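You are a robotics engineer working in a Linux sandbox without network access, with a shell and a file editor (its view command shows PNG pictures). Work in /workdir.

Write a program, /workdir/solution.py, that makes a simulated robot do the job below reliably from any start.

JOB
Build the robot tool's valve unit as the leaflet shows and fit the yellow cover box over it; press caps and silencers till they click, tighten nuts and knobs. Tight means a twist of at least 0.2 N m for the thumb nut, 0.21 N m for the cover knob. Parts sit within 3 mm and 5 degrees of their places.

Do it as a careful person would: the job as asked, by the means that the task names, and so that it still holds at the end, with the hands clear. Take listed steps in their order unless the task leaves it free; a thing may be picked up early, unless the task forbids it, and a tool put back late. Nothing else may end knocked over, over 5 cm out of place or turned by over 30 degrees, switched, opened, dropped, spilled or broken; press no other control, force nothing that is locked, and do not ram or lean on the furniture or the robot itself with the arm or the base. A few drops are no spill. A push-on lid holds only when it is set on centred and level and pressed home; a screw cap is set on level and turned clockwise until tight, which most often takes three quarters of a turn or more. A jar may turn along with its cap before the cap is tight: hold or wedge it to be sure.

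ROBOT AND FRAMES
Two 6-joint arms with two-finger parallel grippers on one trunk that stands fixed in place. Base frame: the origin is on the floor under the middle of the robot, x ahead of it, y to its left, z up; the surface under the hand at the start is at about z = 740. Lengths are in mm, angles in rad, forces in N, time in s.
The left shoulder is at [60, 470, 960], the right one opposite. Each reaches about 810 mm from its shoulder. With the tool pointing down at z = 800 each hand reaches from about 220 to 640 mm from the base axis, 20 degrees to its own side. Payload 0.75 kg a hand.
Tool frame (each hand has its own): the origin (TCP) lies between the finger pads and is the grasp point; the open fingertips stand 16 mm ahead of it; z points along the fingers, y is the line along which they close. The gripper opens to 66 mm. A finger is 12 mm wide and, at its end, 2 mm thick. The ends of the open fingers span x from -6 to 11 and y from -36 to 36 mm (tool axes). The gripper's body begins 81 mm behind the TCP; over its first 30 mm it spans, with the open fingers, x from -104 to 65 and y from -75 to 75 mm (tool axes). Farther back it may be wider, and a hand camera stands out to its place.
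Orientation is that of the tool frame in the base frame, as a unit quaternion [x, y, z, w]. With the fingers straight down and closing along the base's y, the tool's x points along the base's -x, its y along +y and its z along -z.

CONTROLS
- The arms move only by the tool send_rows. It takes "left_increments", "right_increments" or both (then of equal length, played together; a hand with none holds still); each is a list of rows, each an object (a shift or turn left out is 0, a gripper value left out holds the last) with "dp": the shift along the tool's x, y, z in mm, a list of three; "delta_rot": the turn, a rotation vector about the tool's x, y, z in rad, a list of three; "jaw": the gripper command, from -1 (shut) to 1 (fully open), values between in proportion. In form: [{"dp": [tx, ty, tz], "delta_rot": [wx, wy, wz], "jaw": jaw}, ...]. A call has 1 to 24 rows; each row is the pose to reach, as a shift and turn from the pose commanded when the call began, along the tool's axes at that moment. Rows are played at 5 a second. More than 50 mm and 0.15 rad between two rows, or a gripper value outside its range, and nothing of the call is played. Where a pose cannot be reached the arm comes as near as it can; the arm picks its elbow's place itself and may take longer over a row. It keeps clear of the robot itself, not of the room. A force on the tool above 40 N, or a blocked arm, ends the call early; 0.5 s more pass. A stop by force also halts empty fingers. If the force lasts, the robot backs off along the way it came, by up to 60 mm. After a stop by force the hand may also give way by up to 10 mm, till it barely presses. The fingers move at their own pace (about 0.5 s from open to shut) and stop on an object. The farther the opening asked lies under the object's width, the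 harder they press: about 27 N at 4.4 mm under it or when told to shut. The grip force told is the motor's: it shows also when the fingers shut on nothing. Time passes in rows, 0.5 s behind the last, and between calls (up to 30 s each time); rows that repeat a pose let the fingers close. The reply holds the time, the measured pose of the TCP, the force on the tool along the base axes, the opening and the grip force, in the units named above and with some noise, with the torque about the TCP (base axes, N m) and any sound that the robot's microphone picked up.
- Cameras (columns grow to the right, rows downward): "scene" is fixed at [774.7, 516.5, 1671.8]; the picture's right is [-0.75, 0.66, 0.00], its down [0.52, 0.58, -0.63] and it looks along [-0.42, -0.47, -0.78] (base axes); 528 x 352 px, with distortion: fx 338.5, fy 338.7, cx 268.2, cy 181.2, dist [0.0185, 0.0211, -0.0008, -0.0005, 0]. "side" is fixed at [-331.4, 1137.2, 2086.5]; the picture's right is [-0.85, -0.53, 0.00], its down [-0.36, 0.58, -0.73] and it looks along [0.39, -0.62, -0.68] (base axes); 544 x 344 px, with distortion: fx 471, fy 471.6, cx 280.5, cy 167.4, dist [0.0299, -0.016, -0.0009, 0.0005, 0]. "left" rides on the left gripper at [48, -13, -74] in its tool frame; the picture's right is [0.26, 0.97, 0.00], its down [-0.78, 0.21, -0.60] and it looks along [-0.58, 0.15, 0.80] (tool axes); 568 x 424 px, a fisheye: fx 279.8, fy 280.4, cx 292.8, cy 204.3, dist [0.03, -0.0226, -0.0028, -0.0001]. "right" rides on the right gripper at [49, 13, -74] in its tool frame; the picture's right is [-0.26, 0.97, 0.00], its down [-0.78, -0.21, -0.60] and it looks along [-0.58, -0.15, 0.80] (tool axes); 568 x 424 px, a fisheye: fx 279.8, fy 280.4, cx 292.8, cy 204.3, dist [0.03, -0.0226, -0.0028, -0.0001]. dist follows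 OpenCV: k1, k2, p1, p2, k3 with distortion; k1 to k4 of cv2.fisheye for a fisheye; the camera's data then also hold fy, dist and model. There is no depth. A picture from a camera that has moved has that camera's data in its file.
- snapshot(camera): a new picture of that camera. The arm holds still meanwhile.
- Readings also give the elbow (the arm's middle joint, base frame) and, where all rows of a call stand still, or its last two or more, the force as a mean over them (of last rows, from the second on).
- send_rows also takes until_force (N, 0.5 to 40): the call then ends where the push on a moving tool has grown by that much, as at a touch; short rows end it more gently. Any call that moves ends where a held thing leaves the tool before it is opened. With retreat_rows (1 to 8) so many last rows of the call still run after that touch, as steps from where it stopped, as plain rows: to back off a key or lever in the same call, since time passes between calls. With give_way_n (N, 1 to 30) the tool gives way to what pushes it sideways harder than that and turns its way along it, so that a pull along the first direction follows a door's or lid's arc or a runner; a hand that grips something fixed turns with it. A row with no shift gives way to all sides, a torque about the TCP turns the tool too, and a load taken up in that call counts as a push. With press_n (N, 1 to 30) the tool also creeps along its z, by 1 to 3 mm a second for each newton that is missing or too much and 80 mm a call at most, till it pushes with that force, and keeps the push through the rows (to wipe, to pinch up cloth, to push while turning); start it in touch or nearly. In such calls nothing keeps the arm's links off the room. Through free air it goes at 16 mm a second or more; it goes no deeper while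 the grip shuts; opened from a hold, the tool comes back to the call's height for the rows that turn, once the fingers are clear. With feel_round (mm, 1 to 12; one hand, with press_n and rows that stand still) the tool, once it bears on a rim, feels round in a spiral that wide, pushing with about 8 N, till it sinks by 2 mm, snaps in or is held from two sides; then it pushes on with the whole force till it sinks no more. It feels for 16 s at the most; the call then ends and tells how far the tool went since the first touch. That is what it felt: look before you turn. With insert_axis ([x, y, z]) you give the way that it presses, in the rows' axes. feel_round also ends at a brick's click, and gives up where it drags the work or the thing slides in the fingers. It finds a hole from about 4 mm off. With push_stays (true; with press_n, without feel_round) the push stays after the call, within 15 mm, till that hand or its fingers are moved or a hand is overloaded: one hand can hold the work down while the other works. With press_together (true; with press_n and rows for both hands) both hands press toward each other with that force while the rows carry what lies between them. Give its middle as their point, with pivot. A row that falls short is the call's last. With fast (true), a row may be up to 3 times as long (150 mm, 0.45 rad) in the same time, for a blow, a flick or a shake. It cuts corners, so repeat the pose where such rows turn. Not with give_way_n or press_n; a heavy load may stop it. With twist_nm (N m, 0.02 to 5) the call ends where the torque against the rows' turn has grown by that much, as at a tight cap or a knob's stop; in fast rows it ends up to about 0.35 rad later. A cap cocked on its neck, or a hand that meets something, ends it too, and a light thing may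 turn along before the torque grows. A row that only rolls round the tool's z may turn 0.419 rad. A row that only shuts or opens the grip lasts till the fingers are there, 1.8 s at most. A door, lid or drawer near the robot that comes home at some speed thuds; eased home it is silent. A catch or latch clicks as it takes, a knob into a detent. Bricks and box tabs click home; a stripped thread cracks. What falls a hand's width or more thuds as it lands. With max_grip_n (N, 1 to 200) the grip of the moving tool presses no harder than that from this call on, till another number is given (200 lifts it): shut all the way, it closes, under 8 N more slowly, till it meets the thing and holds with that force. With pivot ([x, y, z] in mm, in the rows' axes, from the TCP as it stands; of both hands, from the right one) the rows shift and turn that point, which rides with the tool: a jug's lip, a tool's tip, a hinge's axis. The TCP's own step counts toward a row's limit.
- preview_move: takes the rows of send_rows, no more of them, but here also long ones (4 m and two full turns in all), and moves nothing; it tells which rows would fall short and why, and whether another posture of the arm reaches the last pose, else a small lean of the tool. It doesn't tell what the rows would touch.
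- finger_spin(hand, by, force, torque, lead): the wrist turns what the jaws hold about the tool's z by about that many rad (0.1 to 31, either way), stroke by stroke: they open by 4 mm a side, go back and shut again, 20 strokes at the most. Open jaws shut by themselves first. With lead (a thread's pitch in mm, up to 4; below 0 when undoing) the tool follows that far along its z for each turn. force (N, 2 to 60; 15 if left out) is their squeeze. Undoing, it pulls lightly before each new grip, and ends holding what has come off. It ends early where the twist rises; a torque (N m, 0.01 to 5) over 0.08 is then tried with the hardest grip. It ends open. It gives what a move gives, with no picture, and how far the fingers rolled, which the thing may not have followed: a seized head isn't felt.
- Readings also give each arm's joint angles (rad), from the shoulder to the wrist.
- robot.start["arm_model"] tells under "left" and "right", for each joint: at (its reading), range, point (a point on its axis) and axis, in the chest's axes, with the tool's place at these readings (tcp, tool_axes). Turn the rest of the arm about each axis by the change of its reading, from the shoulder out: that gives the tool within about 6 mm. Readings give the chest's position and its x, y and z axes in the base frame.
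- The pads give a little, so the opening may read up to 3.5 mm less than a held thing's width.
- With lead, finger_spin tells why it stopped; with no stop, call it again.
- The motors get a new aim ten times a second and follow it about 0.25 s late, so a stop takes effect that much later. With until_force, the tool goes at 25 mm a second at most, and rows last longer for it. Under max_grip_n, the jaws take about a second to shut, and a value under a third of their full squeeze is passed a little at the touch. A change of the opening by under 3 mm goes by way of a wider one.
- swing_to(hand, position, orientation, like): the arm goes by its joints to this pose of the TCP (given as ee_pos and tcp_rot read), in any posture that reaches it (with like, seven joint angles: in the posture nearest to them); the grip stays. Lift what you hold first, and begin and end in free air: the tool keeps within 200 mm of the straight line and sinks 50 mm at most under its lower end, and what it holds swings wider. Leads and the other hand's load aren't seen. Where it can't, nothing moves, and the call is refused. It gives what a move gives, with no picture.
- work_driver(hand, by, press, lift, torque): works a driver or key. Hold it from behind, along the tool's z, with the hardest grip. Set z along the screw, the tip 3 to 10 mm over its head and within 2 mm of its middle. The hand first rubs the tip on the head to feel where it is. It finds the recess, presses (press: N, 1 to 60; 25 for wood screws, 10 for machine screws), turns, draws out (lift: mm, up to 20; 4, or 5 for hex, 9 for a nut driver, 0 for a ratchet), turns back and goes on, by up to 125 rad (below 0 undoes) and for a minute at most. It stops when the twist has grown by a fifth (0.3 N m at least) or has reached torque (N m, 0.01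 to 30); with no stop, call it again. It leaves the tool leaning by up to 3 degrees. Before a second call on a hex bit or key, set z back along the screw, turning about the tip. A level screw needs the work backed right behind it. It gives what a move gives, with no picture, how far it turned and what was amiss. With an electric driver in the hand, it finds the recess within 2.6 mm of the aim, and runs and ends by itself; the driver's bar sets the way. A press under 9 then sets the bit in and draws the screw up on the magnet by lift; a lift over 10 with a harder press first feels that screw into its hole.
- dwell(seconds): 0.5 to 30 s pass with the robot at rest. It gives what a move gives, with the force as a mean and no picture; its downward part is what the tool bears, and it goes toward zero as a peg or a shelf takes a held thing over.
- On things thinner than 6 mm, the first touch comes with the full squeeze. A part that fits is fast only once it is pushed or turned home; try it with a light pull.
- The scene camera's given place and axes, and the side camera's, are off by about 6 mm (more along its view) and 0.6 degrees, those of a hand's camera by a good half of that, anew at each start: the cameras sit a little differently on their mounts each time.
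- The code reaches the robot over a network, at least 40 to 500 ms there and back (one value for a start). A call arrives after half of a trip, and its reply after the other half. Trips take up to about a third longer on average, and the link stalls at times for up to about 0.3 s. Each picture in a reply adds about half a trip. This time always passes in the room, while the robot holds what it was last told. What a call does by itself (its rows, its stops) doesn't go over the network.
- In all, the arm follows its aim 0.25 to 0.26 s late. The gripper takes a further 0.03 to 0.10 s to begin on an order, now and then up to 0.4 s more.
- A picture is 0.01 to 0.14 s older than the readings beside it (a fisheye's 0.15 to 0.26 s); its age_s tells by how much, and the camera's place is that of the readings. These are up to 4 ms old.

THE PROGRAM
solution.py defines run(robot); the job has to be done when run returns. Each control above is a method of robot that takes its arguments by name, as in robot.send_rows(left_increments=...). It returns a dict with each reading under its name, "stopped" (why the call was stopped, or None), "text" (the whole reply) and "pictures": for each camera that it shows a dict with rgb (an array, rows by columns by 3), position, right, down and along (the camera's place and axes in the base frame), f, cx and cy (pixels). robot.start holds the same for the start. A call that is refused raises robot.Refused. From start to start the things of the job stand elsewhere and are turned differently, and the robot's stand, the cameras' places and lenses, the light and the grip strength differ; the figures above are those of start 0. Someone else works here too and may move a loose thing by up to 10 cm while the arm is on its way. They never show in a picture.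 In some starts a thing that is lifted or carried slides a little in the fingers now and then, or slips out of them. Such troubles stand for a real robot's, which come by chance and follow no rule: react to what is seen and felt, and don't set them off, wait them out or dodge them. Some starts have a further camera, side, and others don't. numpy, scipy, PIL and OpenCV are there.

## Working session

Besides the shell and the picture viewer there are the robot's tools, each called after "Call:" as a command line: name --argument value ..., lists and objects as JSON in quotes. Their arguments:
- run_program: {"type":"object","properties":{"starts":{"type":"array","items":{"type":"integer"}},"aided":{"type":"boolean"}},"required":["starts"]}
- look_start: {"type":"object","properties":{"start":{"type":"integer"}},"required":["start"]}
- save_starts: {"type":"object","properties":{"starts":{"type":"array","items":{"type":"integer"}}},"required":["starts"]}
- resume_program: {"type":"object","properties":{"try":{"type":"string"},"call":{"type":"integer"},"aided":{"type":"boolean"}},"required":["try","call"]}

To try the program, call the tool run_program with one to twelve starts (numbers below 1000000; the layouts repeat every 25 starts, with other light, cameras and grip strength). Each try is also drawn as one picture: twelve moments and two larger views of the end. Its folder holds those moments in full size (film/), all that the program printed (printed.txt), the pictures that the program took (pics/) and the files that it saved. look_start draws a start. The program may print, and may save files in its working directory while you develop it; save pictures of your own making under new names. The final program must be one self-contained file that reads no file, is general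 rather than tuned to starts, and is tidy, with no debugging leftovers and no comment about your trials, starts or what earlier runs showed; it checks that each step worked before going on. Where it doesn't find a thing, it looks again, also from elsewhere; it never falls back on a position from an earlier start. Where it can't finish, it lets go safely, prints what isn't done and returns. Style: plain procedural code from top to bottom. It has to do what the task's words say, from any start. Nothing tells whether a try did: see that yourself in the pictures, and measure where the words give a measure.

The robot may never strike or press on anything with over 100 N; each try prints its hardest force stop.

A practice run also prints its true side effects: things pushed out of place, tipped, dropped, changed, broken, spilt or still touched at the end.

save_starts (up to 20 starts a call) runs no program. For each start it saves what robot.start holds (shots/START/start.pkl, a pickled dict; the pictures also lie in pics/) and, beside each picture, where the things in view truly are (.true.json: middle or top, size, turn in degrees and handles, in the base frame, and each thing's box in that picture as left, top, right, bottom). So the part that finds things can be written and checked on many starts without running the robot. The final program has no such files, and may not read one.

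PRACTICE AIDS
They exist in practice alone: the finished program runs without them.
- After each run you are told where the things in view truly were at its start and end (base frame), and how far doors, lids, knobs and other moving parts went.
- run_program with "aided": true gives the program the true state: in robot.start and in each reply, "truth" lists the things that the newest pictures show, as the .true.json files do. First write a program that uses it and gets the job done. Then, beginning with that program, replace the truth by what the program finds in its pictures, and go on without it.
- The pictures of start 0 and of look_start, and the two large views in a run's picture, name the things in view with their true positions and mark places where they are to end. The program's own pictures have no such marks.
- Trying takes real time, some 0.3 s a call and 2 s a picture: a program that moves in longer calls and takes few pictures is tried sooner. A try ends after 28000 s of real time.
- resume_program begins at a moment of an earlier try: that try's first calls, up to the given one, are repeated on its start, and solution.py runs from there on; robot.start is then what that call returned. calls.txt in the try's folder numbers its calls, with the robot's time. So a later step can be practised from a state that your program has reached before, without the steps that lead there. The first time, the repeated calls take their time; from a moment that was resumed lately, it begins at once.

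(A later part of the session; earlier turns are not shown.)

```bash
cd /workdir && cat src/f_plan.py src/b_things.py
```

```text
# ------------------------------------------------------------------ keeping clear of things

MAP_LOW, MAP_SHAPE = np.array([40.0, -790]), (900, 1580)
MARGINS = (0, 1, 2, 4, 7, 12, 18)
PARKED = dict(left=tool_pose((290, 500, 1010)), right=tool_pose((290, -500, 1010)))


def scene_of(job, *without):
    """Everything that stands on the table, as (model, pose)."""
    scene = [(FIXTURE, job["fixture"])] + job["others"]
    return scene + [(part["kind"]["model"], part["pose"]) for part in job["parts"] if not any(part is one for one in without)]


def height_map(scene):
    """For every square mm of the table, how high a point must be to keep each of the margins."""
    top = np.zeros(MAP_SHAPE, np.int16)
    for model, frame in scene:
        for piece in model:
            corners = carry(frame, piece["corners"])[:, :2] - MAP_LOW
            low, high = np.clip([corners.min(0), corners.max(0) + 1], 0, MAP_SHAPE).astype(int)
            cells = np.moveaxis(np.mgrid[low[0]:high[0], low[1]:high[1]], 0, -1) + MAP_LOW
            normals = piece["planes"][:, :3] @ frame[:3, :3].T
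            rise = np.where(abs(normals[:, 2]) < 1e-6, 1e-6, normals[:, 2])
            heights = (normals @ frame[:3, 3] - piece["planes"][:, 3] - cells @ normals[:, :2].T) / rise - TABLE_Z
            roof, floor = heights[..., rise > 0].min(-1), heights[..., rise < 0].max(-1)
            patch = top[low[0]:high[0], low[1]:high[1]]
            patch[:] = np.maximum(patch, np.where(roof >= floor, 4 * roof, 0))
    levels = []
    for margin in range(MARGINS[-1] + 1):
        if margin in MARGINS:
            levels.append(top + (2 if margin < 10 else 4) * margin)
        top = cv2.dilate(top, cv2.getStructuringElement(cv2.MORPH_RECT if margin % 2 else cv2.MORPH_CROSS, (3, 3)))
    return np.array(levels)


def room(heights, points):
    """For sets of points (set, xyz, point): the widest of the margins that all of a set keep; -1 where one touches."""
    row, column = (np.clip(points[:, k] - float(MAP_LOW[k] - 0.5), 0, MAP_SHAPE[k] - 1).astype(np.int32) for k in (0, 1))
    cells, rises, flat = row * MAP_SHAPE[1] + column, 4 * (points[:, 2] - TABLE_Z), heights.reshape(len(MARGINS), -1)
    near = np.nonzero(flat[-1].take(cells) > rises)
    kept = np.full(len(points), len(MARGINS))
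    np.minimum.at(kept, near[0], (flat.take(cells[near], 1) <= rises[near]).sum(0))
    return np.array((-1,) + MARGINS)[kept]


def hand_room(arm, heights, frames, opening, load=np.zeros((0, 3)), thinning=1):
    """The margin that hand, forearm and load keep at each of these tool poses."""
    own = np.float32(np.concatenate([hand_points(round(opening))[::thinning], load]).T)
    around = np.array([(0, 0, -40), (25, 25, -30), (25, -25, -30), (-25, 25, -30), (-25, -25, -30)])
    joints = joints_at(arm["hand"], frames)
    along = (about(2, joints[:, 0]) @ about(1, joints[:, 1] + joints[:, 2]))[..., 2:]
    forearm = frames[:, :3, 3:] - HAND_LENGTH * frames[:, :3, 2:3] - along * np.arange(0, 240, 15)
    found = [np.zeros(0)]
    for first in range(0, len(frames), 30 * thinning):
        some = slice(first, first + 30 * thinning)
        hand = np.float32(frames[some, :3, :3]) @ own + np.float32(frames[some, :3, 3:])
        found.append(room(heights, np.concatenate([hand] + [np.float32(forearm[some] + step[:, None]) for step in around], 2)))
    return np.concatenate(found)


def route(arm, heights, goal, lowest=0):
    """A way to a pose: up, across as low as is safe, and down. None where there is none."""
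    held, opening, load = arm["held"], OPEN, np.zeros((0, 3))
    if held:
        opening, load = arm["width"], carry(held["in_hand"], np.concatenate([held["kind"]["skin"]["points"], held["kind"]["corners"]]))
        load = np.concatenate([load, load - 0.15 * np.ptp(held["kind"]["corners"][:, 2]) * held["in_hand"][:3, 2]])
    start, best = tool_of(arm), (0, None)
    for level in range(max(lowest, 790), 1100, 30):
        high = [within_reach(arm, shifted(end, Z * (level - end[2, 3]))) if level > end[2, 3] + 8 else end for end in (start, goal)]
        across = between(arm, *high)
        up = straight(start, high[0], 25) + [high[0]] if high[0] is not start else []
        down = [high[1]] + straight(high[1], goal, 25) if high[1] is not goal else []
        path = np.array(up + across + down)
        slanted = [step for step in up + down if min(length(step[:2, 3] - end[:2, 3]) for end in (start, goal)) > 6]
        margin = hand_room(arm, heights, np.array(between(arm, *high, 14) + slanted), opening, load).min()
        if slack(arm, path).min() > min(0.005, slack(arm, start)) and margin > best[0]:
            best = (margin, list(path))
        if best[0] == MARGINS[-1]:
            break
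    return best[1]


def whole_arm(arm, joints):
    upper, shoulder = about(2, joints[0]) @ about(1, joints[1]), SHOULDER[arm["hand"]]
    return [(UPPER_LIMB, pose(shoulder, upper)), (LOWER_LIMB, pose(shoulder + upper @ UPPER_ARM, upper @ about(1, joints[2]))),
            (WHOLE_HAND, tool_of(arm, joints))]


def heights_for(job, arm):
    """The height map of all that an arm has to keep clear of, the other arm too."""
    other = job[other_hand(arm["hand"])]
    return height_map(scene_of(job, arm["held"]) + ([] if other["parked"] else whole_arm(other, other["joints"])))


def travel(job, arm, goal, opening=None):
    """Takes the tool to a pose over the top of everything, the other arm out of the way; returns whether it got there."""
    other = job[other_hand(arm["hand"])]
    if not other["parked"] and goal is not PARKED[arm["hand"]] and not other["held"]:
        travel(job, other, PARKED[other["hand"]])
    heights = heights_for(job, arm)
    for lowest in (0, 0, 970, 1030):
        path = route(arm, heights, goal, lowest)
        if path is None:
            say("no route", goal[:3, 3])  # DEV
            return False
        arm["parked"] = False
        if not play(job, arm, path + path[-1:], opening)["stopped"] and length(tool_of(arm)[:3, 3] - goal[:3, 3]) < 25:
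            arm["parked"] = goal is PARKED[arm["hand"]]
            return True
    return False


# ------------------------------------------------------------------ choosing grips

ROOM_COST = np.array([np.inf, 6.0, 2.5, 1.2, 0.5, 0.2, 0.0, 0.0])
TAKING, LEAVING = (16, 9), (10, 5)
REGRIP_COST = 5.0


def rise_for(kind, frame, tool):
    """How far above a grip the tool stops to look."""
    return max(carry(frame, kind["corners"])[:, 2].max() + 18 - carry(tool, (3, 0, 16))[2], 35)


def perched(kind, frame):
    """Whether a part at this pose stands on something other than the table."""
    return carry(frame, kind["corners"])[:, 2].min() > TABLE_Z + 2.5


def grip_costs(arm, heights, kind, frame, fitting=False, thinning=1, yaws=24):
    """For each grip on a part at this pose: the least cost, and the tool pose, opening and stroke that go with it."""
    arm, turns = dict(arm, held=dict(kind=kind)), turns_round(yaws) if kind["round"] else kind["turns"]
    tools = frame @ turns @ np.array([grip["tool"] for grip in kind["grips"]])[:, None]
    above = tools + np.outer((0, 0, kind["approach"] if fitting else 50, 0), (0, 0, 0, 1))
    free, joints = np.minimum(slack(arm, tools), slack(arm, above)), joints_for(arm, above)
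    lean, askew = np.arccos(np.clip(-tools[..., 2, 2], -1, 1)), abs(tools[..., 2, 1])
    allowed = [[grip["fits"] or not fitting] for grip in kind["grips"]] & (free > 0.03 * fitting) & (askew < 0.7) & (lean < 68 * DEG)
    costs = np.where(allowed, (1 + 1.8 * fitting) * (lean / (40 * DEG)) ** 2, np.inf)
    costs += 3 * askew + 8 * np.maximum(0.15 - free, 0) + 4 * (free < 0.03) + (3 + kind["weight"]) * np.maximum(0.9 + 0.07 * kind["weight"] - joints[..., 2], 0)
    widths = np.array([grip["width"] for grip in kind["grips"]])[:, None] + np.zeros(costs.shape)
    extra, openings, strokes = np.full(costs.shape, np.inf), np.zeros(costs.shape), np.zeros(costs.shape)
    for rank, spare in enumerate(LEAVING if fitting else TAKING):
        for width in np.unique(widths):
            some = np.isfinite(costs) & (widths == width) & (extra > 0.6 * rank)
            opening = min(width + spare, OPEN)
            margins = hand_room(arm, heights, tools[some], opening, thinning=thinning)
            tight = ROOM_COST[np.searchsorted((-1,) + MARGINS, margins)] + 0.6 * rank
            openings[some] = np.where(tight < extra[some], opening, openings[some])
            extra[some] = np.minimum(tight, extra[some])
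    if fitting and kind["fixing"] == "screw":
        usable = unbroken = (free > 0.12) & (joints[..., 2] > 0.8) & (extra < 1.5)
        for step in range(1, len(turns)):
            unbroken = unbroken & np.roll(usable, step, 1)
            strokes += unbroken * 2 * np.pi / len(turns)
        costs += np.where(strokes > 0.5, 10 / (strokes + 1e-9), np.inf)
    else:
        costs += 0.15 * abs(joints[..., 5]) + 0.75 * (not fitting and perched(kind, frame))
    each, best = np.arange(len(costs)), np.argmin(costs + extra, 1)
    found = dict(cost=costs + extra, tool=tools, opening=openings, stroke=strokes, lean=lean, roll=joints[..., 5])
    return {key: values[each, best] for key, values in found.items()}


def grips_at(job, heights, kind, frame, fitting=False, thinning=1):
    """grip_costs for both hands; where a round part is hard to get at, more finely."""
    for yaws in (24, 72):
        both = [grip_costs(job[hand], heights, kind, frame, fitting, thinning, yaws) for hand in HANDS]
        if min(each["cost"].min() for each in both) < 4 or thinning > 1 or fitting or not kind["round"]:
            break
    return dict({key: np.array([each[key] for each in both]) for key in both[0]}, frame=frame, rough=thinning > 1)


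def carrying_costs(kind, source, ends):
    """What each grip costs at each end; a heavy part also swings out of level when a leaning hand rolls on the way."""
    costs, rolls = (np.array([end[key] for end in ends]) for key in ("cost", "roll"))
    return costs + 6 * kind["weight"] * source["lean"] * (1 - np.cos((rolls - source["roll"]) / 2))


def free_spots(heights, part, ledge=0):
    """Poses in which a part could rest on open table, upright or on its side if it lies so, where both arms reach well.

    ledge: the height of what it may partly stand on.
    """
    kind = part["kind"]
    open_table = cv2.distanceTransform((heights[0] <= 4 * ledge).astype(np.uint8), cv2.DIST_L2, 3)
    spots = np.mgrid[220:620:10, -430:500:10].reshape(2, -1).T
    far = np.max([np.linalg.norm(spots - SHOULDER[hand][:2], axis=1) for hand in HANDS], 0)
    handy = np.minimum(open_table[tuple((spots - MAP_LOW).astype(int).T)], 60) - 0.12 * np.maximum(far, 560)
    choices = [(np.eye(4), [0] if kind["round"] else np.arange(0, 360 / len(kind["turns"]), 30))]
    lying = [rest for rest in kind["lying"] if abs(rest[2, 2]) < 0.2]
    if lying and part["pose"][2, 2] < 0.9:
        choices.append((max(lying, key=lambda rest: rest[2, :3] @ part["pose"][2, :3] > 0.7), np.arange(0, 360, 30)))
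    frames = []
    for rest, yaws in choices:
        for yaw in yaws:
            frame = spin(Z, yaw * DEG) @ rest
            foot = (carry(frame, kind["skin"]["points"])[:, :2] + (spots - MAP_LOW)[:, None]).astype(np.int32)
            merit = np.where(open_table[foot[..., 0], foot[..., 1]].min(1) > 12, handy, -np.inf)
            lifts = heights[0][foot[..., 0], foot[..., 1]].max(1) / 8
            for _ in range(max(4, 12 // len(yaws))):
                best = np.argmax(merit)
                if np.isfinite(merit[best]) and (lifts[best] > 0) == (ledge > 0):
                    frames.append(shifted(frame, (*spots[best], TABLE_Z + lifts[best])))
                merit[np.linalg.norm(spots - spots[best], axis=1) < 55] = -np.inf
    return frames


def plan_move(job, part, seat, regrips=True, aside=False, coming=()):
    """The best next move for a part: straight to its seat, or to a spot from which new grips get it there.

    coming: what will stand on the table before the part is taken again.
    """
    kind, heights = part["kind"], height_map(scene_of(job, part))
    holding = np.array([[job[hand]["held"] is part] for hand in HANDS])
    if holding.any():
        kind = dict(kind, grips=kind["grips"] + [dict(tool=inverse(part["in_hand"]), width=part["width"], cost=0.0, fits=True)])
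    own = np.array([grip["cost"] for grip in kind["grips"]])
    source = grips_at(job, heights, kind, part["pose"])
    heights = np.maximum(heights, height_map(coming)) if coming else heights
    ends = [grips_at(job, heights, kind, job["fixture"] @ seat, True)]
    taking = source["cost"] + own + [[0.3 * job[hand]["parked"]] for hand in HANDS]
    if holding.any():
        taking = np.where(holding & (np.arange(len(own)) == len(own) - 1), 0, np.inf)
    if aside or regrips and (taking + carrying_costs(kind, source, ends)).min() > taking.min() + ends[0]["cost"].min() + REGRIP_COST + 1:
        spots = free_spots(heights, part) + (free_spots(heights, part, 14) if kind is COVER else [])
        ends += [grips_at(job, heights, kind, spot, thinning=13) for spot in spots]
    while True:
        steps = np.array([(end["cost"] + own + carrying_costs(kind, end, ends)).min((1, 2)) for end in ends]) + REGRIP_COST
        onward = np.r_[0, steps[1:, 0]]
        for _ in range(2):
            onward = np.minimum(onward, (steps + onward).min(1))
        onward[0] = np.inf if aside else 0
        total = taking + carrying_costs(kind, source, ends) + onward[:, None, None]
        end, hand, grip = np.unravel_index(np.argmin(total), total.shape)
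        if not ends[end]["rough"]:
            break
        ends[end] = grips_at(job, heights, kind, ends[end]["frame"])
    held = part["in_hand"] if holding.any() else inverse(source["tool"][hand, grip]) @ part["pose"]
    return dict(cost=total.min(), arm=job[HANDS[hand]], part=part, grip=inverse(held), width=kind["grips"][grip]["width"],
                origin=part["pose"], final=end == 0, opening=source["opening"][hand, grip], seat=ends[end]["tool"][hand, grip] @ held,
                release=ends[end]["opening"][hand, grip], stroke=ends[end]["stroke"][hand, grip],
                least=(taking.min(1), ends[0]["cost"].min(1)),  # DEV
                )


def best_move(job, kind, seat):
    """The cheapest move towards a seat among the loose parts of a kind, or None."""
    parts = [part for part in job["parts"] if part["kind"] is kind and not part["placed"]]
    for regrips, limit in ((False, REGRIP_COST + 2), (True, np.inf)):
        moves = [move for move in (plan_move(job, part, seat, regrips) for part in parts) if move["cost"] < limit]
        if moves:
            return min(moves, key=lambda each: each["cost"])
    return None


def clearing_moves(job, kind):
    """Moves that take later parts out of this step's way, and from where this step's parts would bar the way to them."""
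    later = [part for part in job["parts"] if NAMES.index(part["kind"]["name"]) > NAMES.index(kind["name"])]
    fitted, halt = [(kind["model"], job["fixture"] @ seat) for seat in kind["seats"]], []
    if kind is COVER:
        move = best_move(dict(job, parts=[part for part in job["parts"] if part["kind"] is not KNOB]), kind, kind["seats"][0])
        halt = [(kind["model"], move["seat"])] if move else []
    for part in later:
        if length((part["pose"] - job["fixture"])[:2, 3]) < 270 or halt:
            heights = height_map(scene_of(job, part))
            then = grips_at(job, np.maximum(heights, height_map(fitted)), part["kind"], part["pose"])["cost"].min()
            barred = then > 4 and then > grips_at(job, heights, part["kind"], part["pose"])["cost"].min() + 2
            if barred or room(height_map(halt), carry(part["pose"], part["kind"]["corners"] + 30 * Z).T[None])[0] < MARGINS[-1]:
                seat = part["kind"]["seats"][0]
                yield plan_move(job, part, seat, aside=True, coming=fitted + halt), seat

def fingers(width):
    """The two fingers in the tool frame, at an opening."""
    model = []
    for side in (1, -1):
        corners = [(-1.8, 0.3, 16), (8.2, 0.3, 16), (-1.8, 2.1, 16), (8.2, 2.1, 16),
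                   (19.9, 4.4, -42), (19.9, 27, -42), (-27.4, 7.3, -57), (-27.4, 24, -57)]
        near, far = side * (width / 2 + 4), side * (width / 2 + 26)
        model += [solid([(x, side * (y + width / 2), z) for x, y, z in corners], BLACK, creased=False),
                  lathe([(12, near), (12, far)], BLACK, (20, 0, -53), -X * np.pi / 2, sides=10, edged=False),
                  box((-29, 26), (near, far), (-85, -55), BLACK, edged=False)]
    return model


def hand_points(opening):
    """Points all over the hand in the tool frame; its body is taken a little larger than it is."""
    tips = fingers(opening)[::3]
    body = [box((-34, 32), (-79, 79), (-104, -77), BLACK), box((-38, 38), (-40, 40), (-235, -104), BLACK),
            box((-108, -38), (-38, 38), (-150, -101), BLACK), box((32, 67), (-28, 28), (-102, -72), BLACK),
            box((-31, 34), (-opening / 2 - 29, opening / 2 + 29), (-77, -42), BLACK)]
    return np.concatenate([piece["points"] for piece in tips] + [skin(tips, 4.5)["points"], skin(body, 8)["points"]]
                          + [piece["points"][::3] for piece in body])


def fixture_model():
    """The base with the manifold, from the middle of its foot; the hoses are on the -x side."""
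    model = [box((-102.1, 101.8), (-134.5, 134.5), (1, 11.3), NAVY),
             box((-53.8, 83.5), (-109.3, 109.3), (11.3, 28.4), METAL),
             box((-35.4, 66.1), (-86.7, 86.7), (28.4, DECK), BLUE)]
    for side in (1, -1):
        model += [hole(3.75, (x, side * y, DECK)) for x in (-16.6, 15.4) for y in (16, 48)]
        model += [hole(4.3, (50.3, side * 32, DECK)),
                  lathe([(2.9, DECK), (2.9, 91.4), (1.9, 92.4)], METAL, (-16.6, side * 76, 0), sides=10),
                  lathe([(3.8, 28.4), (3.8, 126.8), (2.8, 127.8)], METAL, (42.4, side * 95, 0), sides=10)]
        model += [lathe([(5.2, 11.3), (5.2, 13.6)], WHITE, (x, side * 126.4, 0), sides=10) for x in (-91.7, 92.9)]
    for y in (-24, 0, 24):
        model += [lathe([(3.7, -89), (3.7, -50)], RED, (0, y, 38.6), Y * np.pi / 2, sides=8),
                  lathe([(5, -50), (5, -35.4)], BRASS, (0, y, 38.6), Y * np.pi / 2, sides=6, edged=False)]
    return model


def block_model(paint):
    body = [box((-26.5, 26.5), (-10.65, 10.65), (8.7, 35.5), paint)]
    return body + [lathe([(2, 0), (3, 1.5), (3, 8.7)], BRASS, (x, 0, 0), sides=10) for x in (-16, 16)]


def valve_model():
    return (block_model(METAL) + [box((-26.5, -20.9), (y - 0.04, y + 0.04), (12.6, 31.8), BLACK, mark=True) for y in (-10.65, 10.65)]
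            + [box((-26.54, -26.46), (-10.65, 10.65), (12.6, 31.8), BLACK, mark=True), hole(4, (-26.8, 0, 22), BLUE, Y * np.pi / 2),
               lathe([(4.3, 35.5), (4.3, 66.7), (2.9, 68.1)], METAL, (STEM, 0, 0), sides=16)])


def knob_model():
    flanks = ((-17, 14.2), (-6, 15.5), (6, 15.5), (17, 14.2))
    rim = [(r * np.cos((lobe + a) * DEG), r * np.sin((lobe + a) * DEG), z)
           for lobe in range(0, 360, 72) for a, r in flanks for z in (7, 18.4)]
    return [solid(rim, BLACK), lathe([(7, 0), (7, 7)], BLACK, edged=False), hole(4.2, (0, 0, 18.4)), hole(4.2, (0, 0, 0))]


def cover_model():
    model = [rounded((-74.6, 74.6), (-114.7, 114.7), (0, 108.4), 4, YELLOW),
             box((-74.65, -74.55), (-41.5, 41.5), (0, 39.5), OTHER, mark=True),
             box((-60.6, -43.3), (-39.7, 39.7), (108.38, 108.42), BLACK, mark=True),
             lathe([(5.45, -42), (5.45, 42)], BLACK, (0, 0, 142.5), X * np.pi / 2, sides=10)]
    for side in (1, -1):
        model += [hole(5.2, (29.9, side * 95, 108.4)), lathe([(5.45, 108.4), (5.45, 134.5)], BLACK, (0, side * 50, 0), sides=10)]
    return model


DECK, STEM = 48.0, 13.2
FIXTURE = fixture_model()
RACK = ([box((-40.4, 40.4), (-131, 131), (0, 11.8), WHITE)] + [hole(4, (0, y, 11.8)) for y in (-70, -110)]
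        + [hole(3.4, (x, y, 11.8)) for x in (-16, 16) for y in (-29.8, 14.3, 58.4, 102.5)])
BAR_REST = [box((-19, 19), (y - 6, y + 6), (-12, 0.5), METAL) for y in (-51, 51)] + [box((-9, 9), (-45, 45), (-12, -9), WHITE)]
LEAFLET = [solid([(x, y, z) for y in (-210, 210) for x, z in ((0, 0), (138, 283), (240, 0))], WHITE)]
UNEXPLORED = [box((-260, 520), (-700, 700), (0, 152), OTHER),
              solid([(x, y, z) for y in (-350, 310) for x, z in ((215, 0), (353, 290), (540, 290), (540, 0))], OTHER)]
UPPER_LIMB, LOWER_LIMB = [box((-55, 115), (-55, 55), (0, 350), OTHER)], [box((-55, 55), (-55, 55), (-40, 345), OTHER)]
WHOLE_HAND = [box((-50, 75), (-85, 85), (-240, 20), OTHER), box((-115, -50), (-45, 45), (-160, -90), OTHER)]
ROBOT_BASE = ([box((-200, 180), (-690, 690), (770, 830), BLACK)]
              + [lathe([(95, 830), (60, 1000)], BLACK, (60, y, 0), sides=8) for y in (-470, 470)])

PAD, SCREW_PAD, HANDLE_PAD = np.array([(3.0, 0, 11), (0, 0, 11), (2, 0, 3)])
TILTS = (0, 8, 16, 24, 30, 35, 40, 45, 50, 55, 60, 65, 75, 90, 105, 120, 130, 135, 140, 160, 180)


def grips(points, width, yaws=(0,), cost=0.0, most=65, pad=PAD, roll=(0, 0, 0), fits=True):
    """Ways to hold a part: the pads' middle on one of the points, the best first, at all tilts about the closing line.

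    roll turns them all (a rotation vector in degrees). A grip that fits will do for the seat; the others only move the part about.
    """
    tilts = sorted({sign * tilt for tilt in TILTS for sign in (1, -1) if tilt <= most})
    return [dict(tool=pose(point, np.radians(roll)) @ tool_pose((0, 0, 0), yaw * DEG, tilt * DEG) @ pose(-pad),
                 width=width, cost=cost + 0.5 * rank, fits=fits)
            for rank, point in enumerate(points) for yaw in yaws for tilt in tilts]


def overturned_grips(height, width, yaws=(0,)):
    """Grips from the side and from below, which turn a part back that lies upside down."""
    return [grip for grip in grips([(0, 0, height)], width, yaws, 0.5, 180, fits=False) if grip["tool"][2, 2] > -0.3]


def askew_grips(height, width):
    """Grips with the closing line aslant, for a round part that no level grip gets at."""
    return [grip for roll in (-22, -12, 12, 22) for grip in grips([(0, 0, height)], width, cost=1, most=50, roll=roll * X, fits=False)]


def handle_grips():
    """Grips on the cover's handle, from all sides from which the open hand clears the box."""
    planes = cover_model()[0]["planes"]
    every = [grip for roll in range(-42, 43, 14) for grip in grips([(0, 0, 142.5)], 11, (90, 270), pad=HANDLE_PAD, roll=roll * Y)]
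    return [grip for grip in every if (carry(grip["tool"], hand_points(27)) @ planes[:, :3].T + planes[:, 3]).max(1).min() > 4]


def kind(name, model, alike, holds, seats, entry, fixing="set", falls=(), tumbles=(), raised=0, weight=0, thread=None):
    """A kind of part.

    alike: how often it looks the same in a full turn. entry: how far above its seat it first touches.
    falls: the turns, in degrees, by which it may lie fallen over; tumbles: further ones after a drop.
    raised: the height of its own stand. weight: in N, where it is enough to bend the arm.
    thread: how deep it screws down, and its pitch.
    """
    corners = np.concatenate([piece["corners"] for piece in model])
    lying = [shifted(fallen, Z * (0.3 - carry(fallen, corners)[:, 2].min())) for fallen in (pose(turn=turn * DEG) for turn in (*falls, *tumbles))]
    return dict(name=name, model=model, turns=turns_round(alike),
                round=alike > 2, grips=holds, seats=[pose(seat) for seat in seats], entry=entry, fixing=fixing,
                approach=1.1 * entry + 22, weight=weight, thread=thread,
                rests=[pose(Z * raised)] * (raised > 0) + [np.eye(4)] + lying[:len(falls)], lying=lying,
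                corners=corners, middle=(corners.min(0) + corners.max(0)) / 2,
                skin=skin(model, np.ptp(corners, axis=0).max() ** 0.7 / 3.6))


VALVE_TOP = DECK + 28
STEMS = [(STEM - 0.6, y) for y in (48, 16, -48)]
SILENCER = kind(
    "silencer",
    [lathe([(2.2, 0), (3.4, 2), (3.4, 10.5)], BRASS, sides=12), lathe([(8.85, 10.5), (8.85, 14.8)], BRASS),
     lathe([(7.7, 14.8), (6.9, 36), (5.9, 37)], ORANGE)],
    24, grips([(0, 0, 24), (0, 0, 29)], 15, most=120) + overturned_grips(21, 15)
    + grips([(0, 0, 18.5)], 37, (0, 180), 3, 0, roll=90 * X, fits=False),
    [(50.3, y, DECK - 10) for y in (32, -32)], 10, "click", [95 * Y], [180 * Y])
VALVE = kind(
    "valve", valve_model(),
    1, grips([(0, 0, 30), (-12, 0, 30), (12, 0, 30)], 22, (0, 180)) + grips([(0, 0, 27), (0, 0, 31)], 54, (90, 270), 0.2, 120)
    + grips([(STEM, 0, 54)], 8.6, range(0, 360, 30), 2, fits=False)
    + [grip for roll in (90, -90) for grip in grips([(-3, 0, 22)], 27, (0, 180), 1.5, roll=roll * X, fits=False)],
    [(-0.6, y, DECK - 8) for y in (48, 16, -48)], 8, falls=[90 * X, -90 * X, 70 * X, -70 * X], tumbles=[turn * Y for turn in (90, -90, 46, -46, -138)])
BLOCK = kind(
    "blanking block", block_model(GREEN),
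    2, grips([(0, 0, 30), (-12, 0, 30), (12, 0, 30)], 22) + grips([(0, 0, 27), (0, 0, 31)], 54, (90,), 0.2, 120)
    + overturned_grips(20, 54, (90,)),
    [(-0.6, -16, DECK - 8)], 8, falls=[90 * X], tumbles=[90 * Y, 46 * Y, 180 * Y])
BAR = kind(
    "clamp bar", [box((-8.85, 8.85), (-85.6, 85.6), (0.8, 8), BLACK)] + [hole(3.55, (0, y, 8)) for y in (-76, 76)],
    2, grips([(0, y, 7) for y in (0, -16, 16)], 18, (90,), most=45), [(-16.6, 0, VALVE_TOP)], 92.4 - VALVE_TOP, raised=12)
NUT = kind(
    "thumb nut",
    [lathe([(12.3, 5), (12.1, 15)], BRASS, sides=24), lathe([(6, 0), (6, 5)], BRASS, edged=False),
     hole(3.2, (0, 0, 15)), hole(3.2, (0, 0, 0))],
    24, grips([(0, 0, 9), (0, 0, 11)], 26, pad=SCREW_PAD) + askew_grips(11, 26) + overturned_grips(6.5, 26),
    [(-16.6, y, VALVE_TOP + 8) for y in (76, -76)], 92.4 - VALVE_TOP - 8, "screw", tumbles=[90 * Y, 39 * Y, 180 * Y], thread=(6.1, 1.0))
COIL = kind(
    "coil",
    [lathe([(12.8, 0), (12.8, 24)], BLACK, sides=24), lathe([(12.9, 7.4), (12.9, 16)], MIRROR, sides=24),
     hole(4.65, (0, 0, 24)), hole(4.65, (0, 0, 0))],
    24, grips([(0, 0, 15), (0, 0, 19)], 26, most=120) + grips([(0, 0, 12)], 24, (0, 180), 2, 0, roll=90 * X, fits=False),
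    [(x, y, VALVE_TOP) for x, y in STEMS], 32, falls=[90 * Y])
CAP = kind(
    "cap", [lathe([(8.7, 0), (8.7, 10.5), (6.9, 12)], RED), hole(4.6, (0, 0, 0), BORE)],
    24, grips([(0, 0, 8), (0, 0, 10)], 18) + overturned_grips(3.5, 18),
    [(x, y, VALVE_TOP + 24) for x, y in STEMS], 8, "click", tumbles=[90 * Y, 180 * Y])
COVER = kind(
    "cover", cover_model(), 1, handle_grips(), [(12.5, 0, 12)], 116, weight=5)
KNOB = kind(
    "knob", knob_model(),
    5, grips([(0, 0, 10.5), (0, 0, 13)], 29, pad=SCREW_PAD) + askew_grips(14, 29) + overturned_grips(9, 29),
    [(42.4, y, 120.5) for y in (95, -95)], 7.3, "screw", tumbles=[90 * Y, 44 * Y, 180 * Y], thread=(7.6, 1.25))
STEPS = (SILENCER, VALVE, BLOCK, BAR, NUT, COIL, CAP, COVER, KNOB)
NAMES = [each["name"] for each in STEPS]
```

```bash
cd /workdir && cat src/g_survey.py src/h_find.py; cat dev/ov.sh dev/tr.sh dev/build.py
```

```text
# ------------------------------------------------------------------ finding the fixture

FIXTURE_CENTRE = pose((0, 0, 45))


def guess_fixture(pictures):
    """The fixture's rough place, from where any of the cameras sees blue on the table."""
    grid = np.moveaxis(np.mgrid[200:700:4, -450:450:4, 760:761], 0, -1)[:, :, 0].astype(float)
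    seen = np.zeros(grid.shape[:2], np.float32)
    for picture in pictures:
        pixels = project(lens(picture, camera_pose(picture)), grid).astype(np.float32)
        red, green, blue = np.moveaxis(cv2.remap(picture["rgb"], pixels, None, cv2.INTER_LINEAR).astype(float), -1, 0)
        seen[(blue > 1.25 * red) & (blue > 1.1 * green) & (blue > 40)] = 1
    share = cv2.blur(seen, (67, 51), borderType=cv2.BORDER_CONSTANT)
    return grid[share >= 0.97 * share.max()].mean(0)


def fit_roughly(view, model, frame, around, centre, prior, reach):
    """Like fit, for a model that may lie many pixels off."""
    shift, _ = best_shift(view, model, frame, around, reach)
    pixel = project(view, carry(frame, centre))
    aimed = turned(frame, np.cross(rays(view, pixel), rays(view, pixel + shift)), view["pose"][:3, 3])
    return fit(view, model, aimed, around, prior, (12, 7, 3.5, 2), frame)


def sight_fingers(job, view):
    """Learns how the camera sits on the hand from the fingers' outlines."""
    arm = job[view["hand"]]
    model, tool = own_fingers(job, view)
    centre = pose(carry(inverse(tool), view["pose"][:3, 3]))
    prior = leeway(tool @ centre, 4.0, 0.5 * DEG)
    best = dict(share=0.0)
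    for start in itertools.product((0, -3, 3), (0,), (0, -3, 3)):
        found = fit_roughly(view, model, tool @ pose(start), [], (0, 0, -15), prior, 24)
        best = max(best, found, key=lambda each: each["share"])
        if best["share"] > 0.75:
            break
    say("fingers", best["share"], best["count"], gaps(inverse(tool @ centre) @ best["pose"] @ centre))  # DEV
    if best["share"] > 0.6:
        arm["finger_sights"].append(sighting(best, view, centre, (0.5, 0.15 * DEG)))


def sight_fixture(job, view):
    """Adds the fixture, as this picture shows it, to the calibration; returns whether it was found."""
    arm = job[view["hand"]]
    found = fit_roughly(view, FIXTURE, job["fixture"], [own_fingers(job, view)], (0, 0, 30),
                        leeway(job["fixture"] @ FIXTURE_CENTRE, 25, 4 * DEG), 21 if arm["sights"] else 54)
    say("fixture", found["share"], found["count"], gaps(inverse(job["fixture"] @ FIXTURE_CENTRE) @ found["pose"] @ FIXTURE_CENTRE) / [1, 1, 1, DEG, DEG, DEG])  # DEV
    if found["share"] < 0.55 or found["count"] < 200:
        return False
    arm["sights"].append(sighting(found, view, FIXTURE_CENTRE, (0.25, 0.05 * DEG)))
    calibrate(job)
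    return True


def aimed_at(arm, target, distance, yaw, tilt, slant=0.3):
    """The tool pose that shows a point at a distance, slant rad from the tool's z, in the clear above the fingers."""
    turn = tool_pose((0, 0, 0), yaw, tilt)
    eye = arm["mount"][:3, 3]
    way = Z * np.cos(slant) - unit(eye * (1, 1, 0)) * np.sin(slant)
    return shifted(turn, target - carry(turn, eye + distance * way))


def bearing(arm, point):
    """The direction from the shoulder to a point."""
    out = point - SHOULDER[arm["hand"]]
    return np.arctan2(out[1], out[0])


def calibration_tour(job, arm):
    """Looks at the fixture from several sides, since only that shows the offsets of the joints."""
    views = []
    for yaw, tilt, distance in ((0, -8, 370), (20, 0, 320), (90, -5, 290), (100, 20, 300), (20, 30, 320), (-60, 15, 290)):
        middle = carry(job["fixture"], (0, 0, 40))
        goal = aimed_at(arm, middle, distance, bearing(arm, middle) + SIDE[arm["hand"]] * yaw * DEG, tilt * DEG, 0.27)
        if travel(job, arm, within_reach(arm, goal)):
            views.append(look(job, arm))
            if len(arm["finger_sights"]) < 2:
                sight_fingers(job, views[-1])
            sight_fixture(job, views[-1])
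    return views


SURVEY = dict(left=((110, 190), (110, 460), (-40, 520), (-40, 280), (-190, 150), (-190, 420)),
              right=((110, -110), (90, -350), (-190, -350), (-190, -100)))


def survey_tour(job, arm, yaw=0.0):
    """Pictures of this arm's half of the table."""
    views = []
    for offset in SURVEY[arm["hand"]]:
        x, y = np.maximum(job["fixture"][:2, 3] + offset, (235, -np.inf))
        if travel(job, arm, within_reach(arm, tool_pose((x, y, 1010), yaw)), OPEN):
            views.append(look(job, arm))
            if not job["parts"] and in_picture(views[-1], project(views[-1], job["fixture"][:3, 3]), 20):
                sight_fixture(job, views[-1])
    return views


def survey_again(job, turn):
    """Pictures of the whole table, with the hands turned aside."""
    return [view for hand in HANDS for view in survey_tour(job, job[hand], -SIDE[hand] * turn)]


def views_round(job, place, distance):
    """Pictures of a place from up to three sides, taken by the nearer arm."""
    arm = job[min(HANDS, key=lambda hand: length(place - SHOULDER[hand]))]
    heights, views = height_map(scene_of(job)), []
    for yaw in (0, -45, 45):
        goals = [aimed_at(arm, place, farther * distance, bearing(arm, place) + yaw * DEG, tilt * DEG)
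                 for farther in (1, 1.25, 1.6) for tilt in (8, 20, -8, 35, -25, 50)]
        goals = np.array(goals + [within_reach(arm, goal, 0.06) for goal in goals[::6]])
        goals = goals[(slack(arm, goals) > 0.05) & (hand_room(arm, heights, goals, OPEN) == MARGINS[-1])]
        if any(travel(job, arm, goal, OPEN) for goal in goals[:2]):
            views.append(look(job, arm))
    return views


def placed_anew(job, views):
    """The views with their cameras where the latest calibration puts them."""
    for view in views:
        arm = job[view["hand"]]
        view.update(pose=tool_of(arm, view["joints"]) @ mount_of(arm), span=table_span(job))
    return views

# ------------------------------------------------------------------ finding things by their colours

GRAIN, FLOOR_STEP, SINK = 3, 4.0, 0.02


def expect(job, view, scene):
    """Notes in a view, at a coarse grain, the depth and paint of the robot and of the things already known."""
    arm, other = job[view["hand"]], job[other_hand(view["hand"])]
    pixels = np.moveaxis(np.mgrid[0:view["rgb"].shape[1]:GRAIN, 0:view["rgb"].shape[0]:GRAIN], 0, -1)
    view["ways"] = np.float32(rays(view, pixels))
    robot = [own_fingers(job, view)] + whole_arm(arm, view["joints"])[:2] + whole_arm(other, view["other_joints"])
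    depth, paint, _ = trace(view, robot, view["ways"].reshape(-1, 3))
    hidden = np.isfinite(depth).reshape(pixels.shape[:2]) | ~in_picture(view, pixels)
    view["depth"] = np.where(cv2.dilate(np.uint8(hidden), np.ones((3, 3), np.uint8)), np.float32(0), np.float32(np.inf))
    view["paint"] = np.uint8(paint).reshape(hidden.shape)
    expect_also(view, scene)


def prepared(job, views):
    for view in views:
        expect(job, view, scene_of(job))
    return views


def in_front(view, model, frame):
    """The coarse pixels in which a thing would hide what is expected, with its depth and paint there."""
    corners = unit(carry(frame, np.concatenate([piece["corners"] for piece in model])) - view["pose"][:3, 3])
    middle = unit(corners.mean(0))
    near = np.nonzero(view["ways"] @ np.float32(middle) > (corners @ middle).min() - 0.001)
    depth, paint, _ = trace(view, [(model, frame)], view["ways"][near])
    nearer = depth < view["depth"][near]
    return (near[0][nearer], near[1][nearer]), depth[nearer], paint[nearer]


def expect_also(view, scene):
    for model, frame in scene:
        pixels, depth, paint = in_front(view, model, frame)
        view["depth"][pixels], view["paint"][pixels] = depth, OTHER if model is LEAFLET else paint


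def support(views, model, frame):
    """How much the pictures speak for a thing at a pose, and how many pixels of it they show."""
    total = area = 0.0
    for view in views:
        pixels, _, paint = in_front(view, model, frame)
        cells = view["cell"][GRAIN * pixels[1], GRAIN * pixels[0]]
        total += GRAIN ** 2 * (ODDS[cells, paint] - ODDS[cells, view["paint"][pixels]]).sum()
        area += GRAIN ** 2 * len(paint)
    return dict(total=total, area=area)


def sample(view, points):
    """For points in the room: their colour cells, the odds of what was expected there, and how many pixels a square mm takes."""
    pixels, out = project(view, points), points - view["pose"][:3, 3]
    coarse = tuple(np.clip(pixels[..., k] / GRAIN + 0.5, 0, view["depth"].shape[k] - 1).astype(int) for k in (0, 1))
    square, cells = np.einsum("...i,...i", out, out), cells_at(view, pixels)
    return cells, ODDS[cells, view["paint"][coarse]], (square < (view["depth"][coarse] + 3) ** 2) * view["focal"][0] ** 2 / square


def evidence(views, surface, frames):
    """A quick estimate of the support for each of several poses that lie close together."""
    normals = surface["normals"] @ frames[0, :3, :3].T
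    paints = np.where((surface["paints"] == METAL) & (normals[:, 2] < 0.6), MIRROR, surface["paints"])
    total = np.zeros(len(frames))
    for view in views:
        facing = (normals * unit(view["pose"][:3, 3] - carry(frames[0], surface["points"]))).sum(1)
        front = facing > 0.05
        cells, expected, scale = sample(view, surface["points"][front] @ frames[:, :3, :3].transpose(0, 2, 1) + frames[:, None, :3, 3])
        total += (scale * (ODDS[cells, paints[front]] - expected)) @ (surface["areas"] * facing)[front]
    return total


def ground_of(job):
    """The height of what a falling thing would land on, for every square mm."""
    heights = height_map([(model, frame) for model, frame in scene_of(job) if model is not ROBOT_BASE])[0]
    return TABLE_Z + cv2.erode(heights, np.ones((5, 5), np.uint8)) / 4


def ground_under(ground, points):
    return ground[tuple(np.clip(points[..., k] - MAP_LOW[k] + 0.5, 0, MAP_SHAPE[k] - 1).astype(int) for k in (0, 1))]


def laid(ground, surface, frames):
    """The poses raised or lowered till the surface touches the ground."""
    points = surface["points"] @ frames[:, :3, :3].transpose(0, 2, 1) + frames[:, None, :3, 3]
    return frames - np.multiply.outer((points[..., 2] - ground_under(ground, points)).min(1), np.outer((0, 0, 1, 0), (0, 0, 0, 1)))


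def climb(views, surface, frame, steps, axes=(Z,), ground=None):
    """Shifts a pose and turns it about some axes, by ever finer steps, to where the evidence is best. On a ground it tends to lie low."""
    centre = surface["points"].mean(0)
    reach = np.linalg.norm(surface["points"] - centre, axis=1).max()
    moves = np.array([(x, y, 0, 0, 0, 0) for x in (0, -1, 1) for y in (0, -1, 1)] + [(0, 0, 0, *(sign * axis / reach)) for axis in axes for sign in (1, -1)])
    for step in steps:
        for _ in range(16):
            frames = np.array([shifted(turned(frame, move[3:], carry(frame, centre)), move[:3]) for move in moves * step])
            frames = frames if ground is None else laid(ground, surface, frames)
            merits, lift = evidence(views, surface, frames), frames[:, 2] @ np.append(centre, 1)
            best = np.argmax(merits - SINK * abs(merits[0]) * (lift - lift[0]))
            frame = frames[best]
            if best == 0:
                break
    return frame


def likely_poses(views, kind, rest, count, ground=None):
    """The poses on the table, or on a ground above it, at which all pictures show a kind's paints instead of what was expected."""
    low, high = views[0]["span"]
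    grid = np.moveaxis(np.mgrid[low[0]:high[0]:FLOOR_STEP, low[1]:high[1]:FLOOR_STEP], 0, -1)
    shown = kind["skin"]["areas"] * np.maximum(kind["skin"]["normals"] @ rest[2, :3] + 0.15, 0)
    middle = np.average(carry(rest, kind["skin"]["points"]), 0, shown)
    points = np.dstack([grid, middle[2] + (np.full(grid.shape[:2], TABLE_Z) if ground is None else ground_under(ground, grid))])
    odds = ODDS[:, np.bincount(kind["skin"]["paints"], shown, OTHER + 1) > 0.25 * shown.sum()].max(1)
    total, area = np.zeros((2,) + grid.shape[:2], np.float32)
    for view in views:
        near = np.linalg.norm(grid - view["pose"][:2, 3], axis=-1) < 420
        cells, expected, scale = sample(view, points[near])
        total[near] += scale * (odds[cells] - expected)
        area[near] += scale
    half = np.sqrt(3 * np.average((carry(rest, kind["skin"]["points"]) - middle) ** 2, 0, shown))[:2]
    steps = 1 if kind["round"] and rest[2, 2] > 0.9 else int(max(12, 2.5 * half.max() / half.min()))
    reach = int(length(half) / FLOOR_STEP) + 1
    around = np.moveaxis(np.mgrid[-reach:reach + 1, -reach:reach + 1], 0, -1) * FLOOR_STEP
    prints = [np.clip((half - abs(around @ turn[:2, :2])) / FLOOR_STEP + 0.5, 0, 1).prod(-1)
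              for turn in about(2, np.arange(steps) * np.pi / steps)]
    merits = np.array([cv2.filter2D(total / (area + 0.3), -1, each / each.sum(), borderType=cv2.BORDER_CONSTANT) for each in prints])
    merit, frames = merits.max(0), []
    while len(frames) < count and merit.max() > 0.25:
        cell = np.unravel_index(np.argmax(merit), merit.shape)
        yaw = np.argmax(merits[:, cell[0], cell[1]]) * np.pi / steps
        frames.append(pose(points[cell], Z * yaw) @ pose(-middle) @ rest)
        merit[(abs((grid - grid[cell]) @ about(2, yaw)[:2, :2]) < half + 10).all(-1)] = 0
    return frames


def showing(views, kind, frame):
    """The few views that show most of a part."""
    areas = np.array([sample(view, carry(frame, kind["skin"]["points"][::5]))[2].mean() for view in views])
    return [views[k] for k in np.argsort(-areas)[:6] if areas[k] > 0.15 * areas.max()]


def upward(surface, frame):
    return {key: values[surface["normals"] @ frame[2, :3] > 0.4] for key, values in surface.items()}


def settled(views, kind, frame):
    """The best pose near a likely one, tried at all turns and both ways round."""
    views, turning = showing(views, kind, frame), len(kind["turns"]) < 24 or frame[2, 2] < 0.9
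    if frame[2, 2] < 0.9:
        top = upward(kind["skin"], frame)
        middle = carry(frame, top["points"].mean(0))
        frames = np.array([shifted(turned(frame, Z * yaw * DEG, middle), (x, y, 0))
                           for yaw in range(0, 360, 15) for x in (0, -6, 6) for y in (0, -6, 6)])
        frame = frames[np.argmax(evidence(views, top, frames))]
    tries = [climb(views, kind["skin"], frame, (3, 1.5, 0.7), (Z,) if turning else ())]
    if len(kind["turns"]) == 1 and frame[2, 2] > 0.9:
        flipped = turned(tries[0], Z * np.pi, carry(tries[0], kind["middle"]))
        tries += [flipped, climb(views, kind["skin"], flipped, (3, 1.5, 0.7))]
        tries.append(turned(tries[2], Z * np.pi, carry(tries[2], kind["middle"])))
    tries = [dict(support(views, kind["model"], frame), pose=frame) for frame in tries]
    return dict(max(tries, key=lambda each: each["total"]), kind=kind, views=views, uneven=False, placed=False,
                tries=tries,  # DEV
                )


def middle_of(part):
    return carry(part["pose"], part["kind"]["middle"])


def resting_leeway(part, shift, rise, turn):
    """How a part may be off as it rests: it keeps its height and tilt unless it lies on something."""
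    kind, frame = part["kind"], part["pose"]
    tilt, rise = (0.4 * DEG, rise) if not part["uneven"] else (4 * DEG, 3)
    turning = len(kind["turns"]) < 24 or frame[2, 2] < 0.9
    return leeway(pose(middle_of(part)), (shift, shift, rise), (tilt, tilt, turn if turning else 0.001))


def polished(job, views, part):
    """A part with its pose made finer by the edges that several views show, the share of them that were found, and each view's fit."""
    frame, prior = part["pose"], resting_leeway(part, 5, 0.1, 8 * DEG)
    fits = [fit(view, part["kind"]["model"], frame, [own_fingers(job, view)] + scene_of(job), prior, (7, 3.5, 2)) for view in views]
    weights, pull = np.diag(prior["spread"] ** -2.0), np.zeros(6)
    for found in fits:
        if found["share"] > 0.55:
            weight = np.linalg.inv(found["doubt"] + np.diag([0.7] * 3 + [0.3 * DEG] * 3) ** 2)
            weights, pull = weights + weight, pull + weight @ gaps(inverse(prior["frame"]) @ found["pose"] @ inverse(frame) @ prior["frame"])
    change = np.linalg.solve(weights, pull) * (1 if part["uneven"] else np.array([1, 1, 0, 0, 0, 1]))
    return dict(part, pose=shifted(turned(frame, change[3:], prior["frame"][:3, 3]), change[:3]), fits=fits,
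                share=np.average([found["share"] for found in fits], weights=[found["edge_count"] + 0.1 for found in fits]))


def missing(job, kind):
    return len(kind["seats"]) - sum(part["kind"] is kind for part in job["parts"])


def worth(find):
    """A find's support, less where its edges do not show, as with a shadow."""
    return find["total"] * min(find.get("share", 1) / 0.65, 1) ** 2


def convincing(find):
    return worth(find) > 0.5 * find["area"] + 30


def add_part(job, find):
    job["parts"].append({key: find[key] for key in ("kind", "pose", "uneven", "placed")})
    job["parts"][-1].update(total=find["total"], area=find["area"], rivals="share %.2f" % find["share"])  # DEV
    return job["parts"][-1]


def find_parts(job, views, kinds):
    """Adds the missing parts of these kinds to the job, the best seen first; each explains away its own pixels."""
    finds = [settled(views, kind, frame) for kind in kinds if missing(job, kind) for rest in kind["rests"]
             for frame in likely_poses(views, kind, rest, sum(missing(job, each) for each in kinds) + 2)]
    while finds := [find for find in finds if missing(job, find["kind"]) and convincing(find)]:
        best = max(finds, key=worth)
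        if "share" not in best:
            best.update(polished(job, best["views"][:4], best))
            continue
        found = [(best["kind"]["model"], add_part(job, best)["pose"])]
        if best["kind"] is BAR and not any(model is BAR_REST for model, _ in job["others"]):
            job["others"].append((BAR_REST, best["pose"]))
            found.append(job["others"][-1])
        for view in views:
            expect_also(view, found)
        finds = [find for find in finds if length(middle_of(find) - middle_of(best)) > 16]
        for find in finds:
            if length(middle_of(find) - middle_of(best)) < 250:
                find.update(support(find["views"], find["kind"]["model"], find["pose"]))


def fallen_finds(views, ground, kind):
    """Rough finds of a part that may lie on anything in any way, the best first and one for each place."""
    finds = []
    for rest in [np.eye(4)] + kind["lying"]:
        for frame in likely_poses(views, kind, rest, 3, ground):
            near = showing(views, kind, frame)
            frame = climb(near, kind["skin"], frame, (3, 1.5), (X, Y, Z), ground)
            finds.append(dict(support(near, kind["model"], frame), kind=kind, pose=frame, placed=False))
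    finds = sorted((find for find in finds if find["total"] > 0.3 * find["area"] + 15), key=worth, reverse=True)
    return [find for rank, find in enumerate(finds) if all(length(middle_of(find) - middle_of(each)) > 30 for each in finds[:rank])]


def fallen_pose(job, views, ground, rough, seat):
    """How a roughly found part lies, from close views: flat on one of its sides, leaning on something, or on the seat it was meant for."""
    kind, middle, guesses = rough["kind"], middle_of(rough), []
    rugged = np.ptp(ground_under(ground, 1.2 * (carry(rough["pose"], kind["skin"]["points"]) - middle) + middle)) > 2
    for rest in [np.eye(4)] + kind["lying"]:
        yaws = np.arange(0, 360, 360 if len(kind["turns"]) == 24 and abs(rest[2, 2]) > 0.9 else 12) * DEG
        tries = [laid(ground, kind["skin"], np.array([pose(middle + (x, y, 0), Z * yaw) @ pose(-carry(rest, kind["middle"])) @ rest
                                                       for x in (0, -5, 5) for y in (0, -5, 5)])) for yaw in yaws]
        merits = np.array([evidence(views, kind["skin"], each) for each in tries])
        for _ in range(1 + (len(yaws) > 1)):
            yaw, place = np.unravel_index(np.argmax(merits), merits.shape)
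            merits[np.cos(yaws - yaws[yaw]) > 0.3] = -np.inf
            guesses.append((climb(views, kind["skin"], tries[yaw][place], (3, 1.5, 0.7), (Z,), ground), False))
            if rugged:
                guesses.append((climb(views, kind["skin"], guesses[-1][0], (3, 1.5, 0.7), (X, Y, Z), ground), True))
    if length((middle - seat[:3, 3])[:2]) < 25:
        guesses += [(shifted(seat, Z * height), True) for height in np.linspace(0, kind["entry"], 3)]
    finds = [polished(job, views, dict(kind=kind, pose=frame, uneven=uneven, placed=False)) for frame, uneven in guesses]
    for find in finds:
        backing = [support([view], kind["model"], found["pose"]) for view, found in zip(views, find["fits"])]
        find.update({key: sum(each[key] for each in backing) for key in ("total", "area")})
    fallen_pose.finds = finds  # DEV
    return max(finds, key=lambda each: each["total"] * (1 + each["share"] - 0.05 * each["uneven"] + 0.03 * each["pose"][2, 2]))


def find_fallen(job, views, kind, seat):
    """Looks closely at what may be a missing part in these views; returns the part, added to the job, or None."""
    ground = ground_of(job)
    for rough in fallen_finds(prepared(job, views), ground, kind)[:3] if views else []:
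        say("   rough", middle_of(rough), "mean %.1f" % (rough["total"] / rough["area"]), rough["area"])  # DEV
        job["parts"].append(rough)
        close = views_round(job, middle_of(rough), 130 + np.ptp(kind["corners"], axis=0).max())
        job["parts"].pop()
        found = fallen_pose(job, prepared(job, close) or showing(views, kind, rough["pose"]), ground, rough, seat)
        say("   close", middle_of(found), "tilt %.0f" % (angle_between(found["pose"][:3, 2], Z) / DEG), "mean %.1f" % (found["total"] / found["area"]), "share %.2f" % found["share"], found["uneven"])  # DEV
        if convincing(found):
            return add_part(job, found)
    return None


def find_fittings(job, views):
    """Finds the edge of the robot's own base, the white rack beside the fixture and the leaflet behind it."""
    fits = [fit(view, ROBOT_BASE[:1], np.eye(4), [own_fingers(job, view)], leeway(np.eye(4), (8, 0.01, 0.01), 1e-4), (14, 7, 3, 2))
            for view in views if view["pose"][0, 3] < 290]
    job["others"] = [(ROBOT_BASE, pose(X * np.median([each["pose"][0, 3] for each in fits if each["share"] > 0.6 and each["count"] > 30] or [0])))]
    say("base", job["others"][0][1][0, 3])  # DEV
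    prepared(job, views)
    for model, offset, spacing in ((RACK, (93.5, 300, 0), 7), (LEAFLET, (265, -20, 0), 16)):
        found = climb(views, upward(skin(model, spacing), np.eye(4)), job["fixture"] @ pose(offset), (24, 12, 6, 3, 1.5))
        say("fitting", gaps(inverse(job["fixture"]) @ found)[[0, 1, 5]] / [1, 1, DEG])  # DEV
        job["others"].append((model, found))
        for view in views:
            expect_also(view, job["others"][-1:])


FAMILIES = ((COVER,), (BAR,), (BLOCK, VALVE), (NUT, SILENCER, CAP), (COIL, KNOB))
#!/bin/bash
# overview of a run: plans and events
for r in "$@"; do echo "=== $r"; awk '/^  #/{n=substr($1,2)+0} /^== plan/{s=$0; sub(/== plan /,"",s); gsub(/  */," ",s); sub(/\] [0-9.]* [0-9.]* stroke/,"] s",s); gsub(/\. /," ",s); gsub(/\.\]/,"]",s); printf "\n#%d %s", n, s} /LOST|SLIPPED|no route/{printf " %s", $1} /rub_in/{printf " rub"} /stopped in row/&&!/torque grew/{printf " STOP"} /out of reach/{printf " OOR"} /pulled up/{printf " pull%s",$4} /^   stroke/{printf " %s%s",$5,($3=="True"?"T":"")} /^   miss/{printf " m%s",$2} /heard:/{h=$0; sub(/.*heard: */,"",h); printf " <%s>", substr(h,1,12)}' /workdir/runs/$r/trace.txt | grep -iE "${G:-.}" | cut -c1-${W:-250}; done
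#!/bin/bash
# usage: tr.sh RUN from_call to_call
awk -v a=$2 -v b=$3 '/^  #/{n=substr($1,2)+0} n>=a&&n<=b' /workdir/runs/$1/trace.txt | sed "s/the commanded pose.*//; s/  */ /g; s/\[ /[/g; s/ \]/]/g; s/{'twist_nm': [0-9.]*}//" | cut -c1-${W:-170}
import sys,glob,re
final='final' in sys.argv
out=''
for f in sorted(glob.glob('/workdir/src/[a-z]_*.py')):
    if final and 'z_dev' in f: continue
    s=open(f).read()
    if final: s=''.join(l for l in s.splitlines(True) if not l.rstrip().endswith('# DEV'))
    out+=('\n\n' if out else '')+s.strip('\n')+'\n'
if final: out=re.sub(r',\n\s+\)',')',out)
open('/workdir/solution.py','w').write(out); compile(out,'solution.py','exec'); print(len(out.splitlines()),'lines')
```

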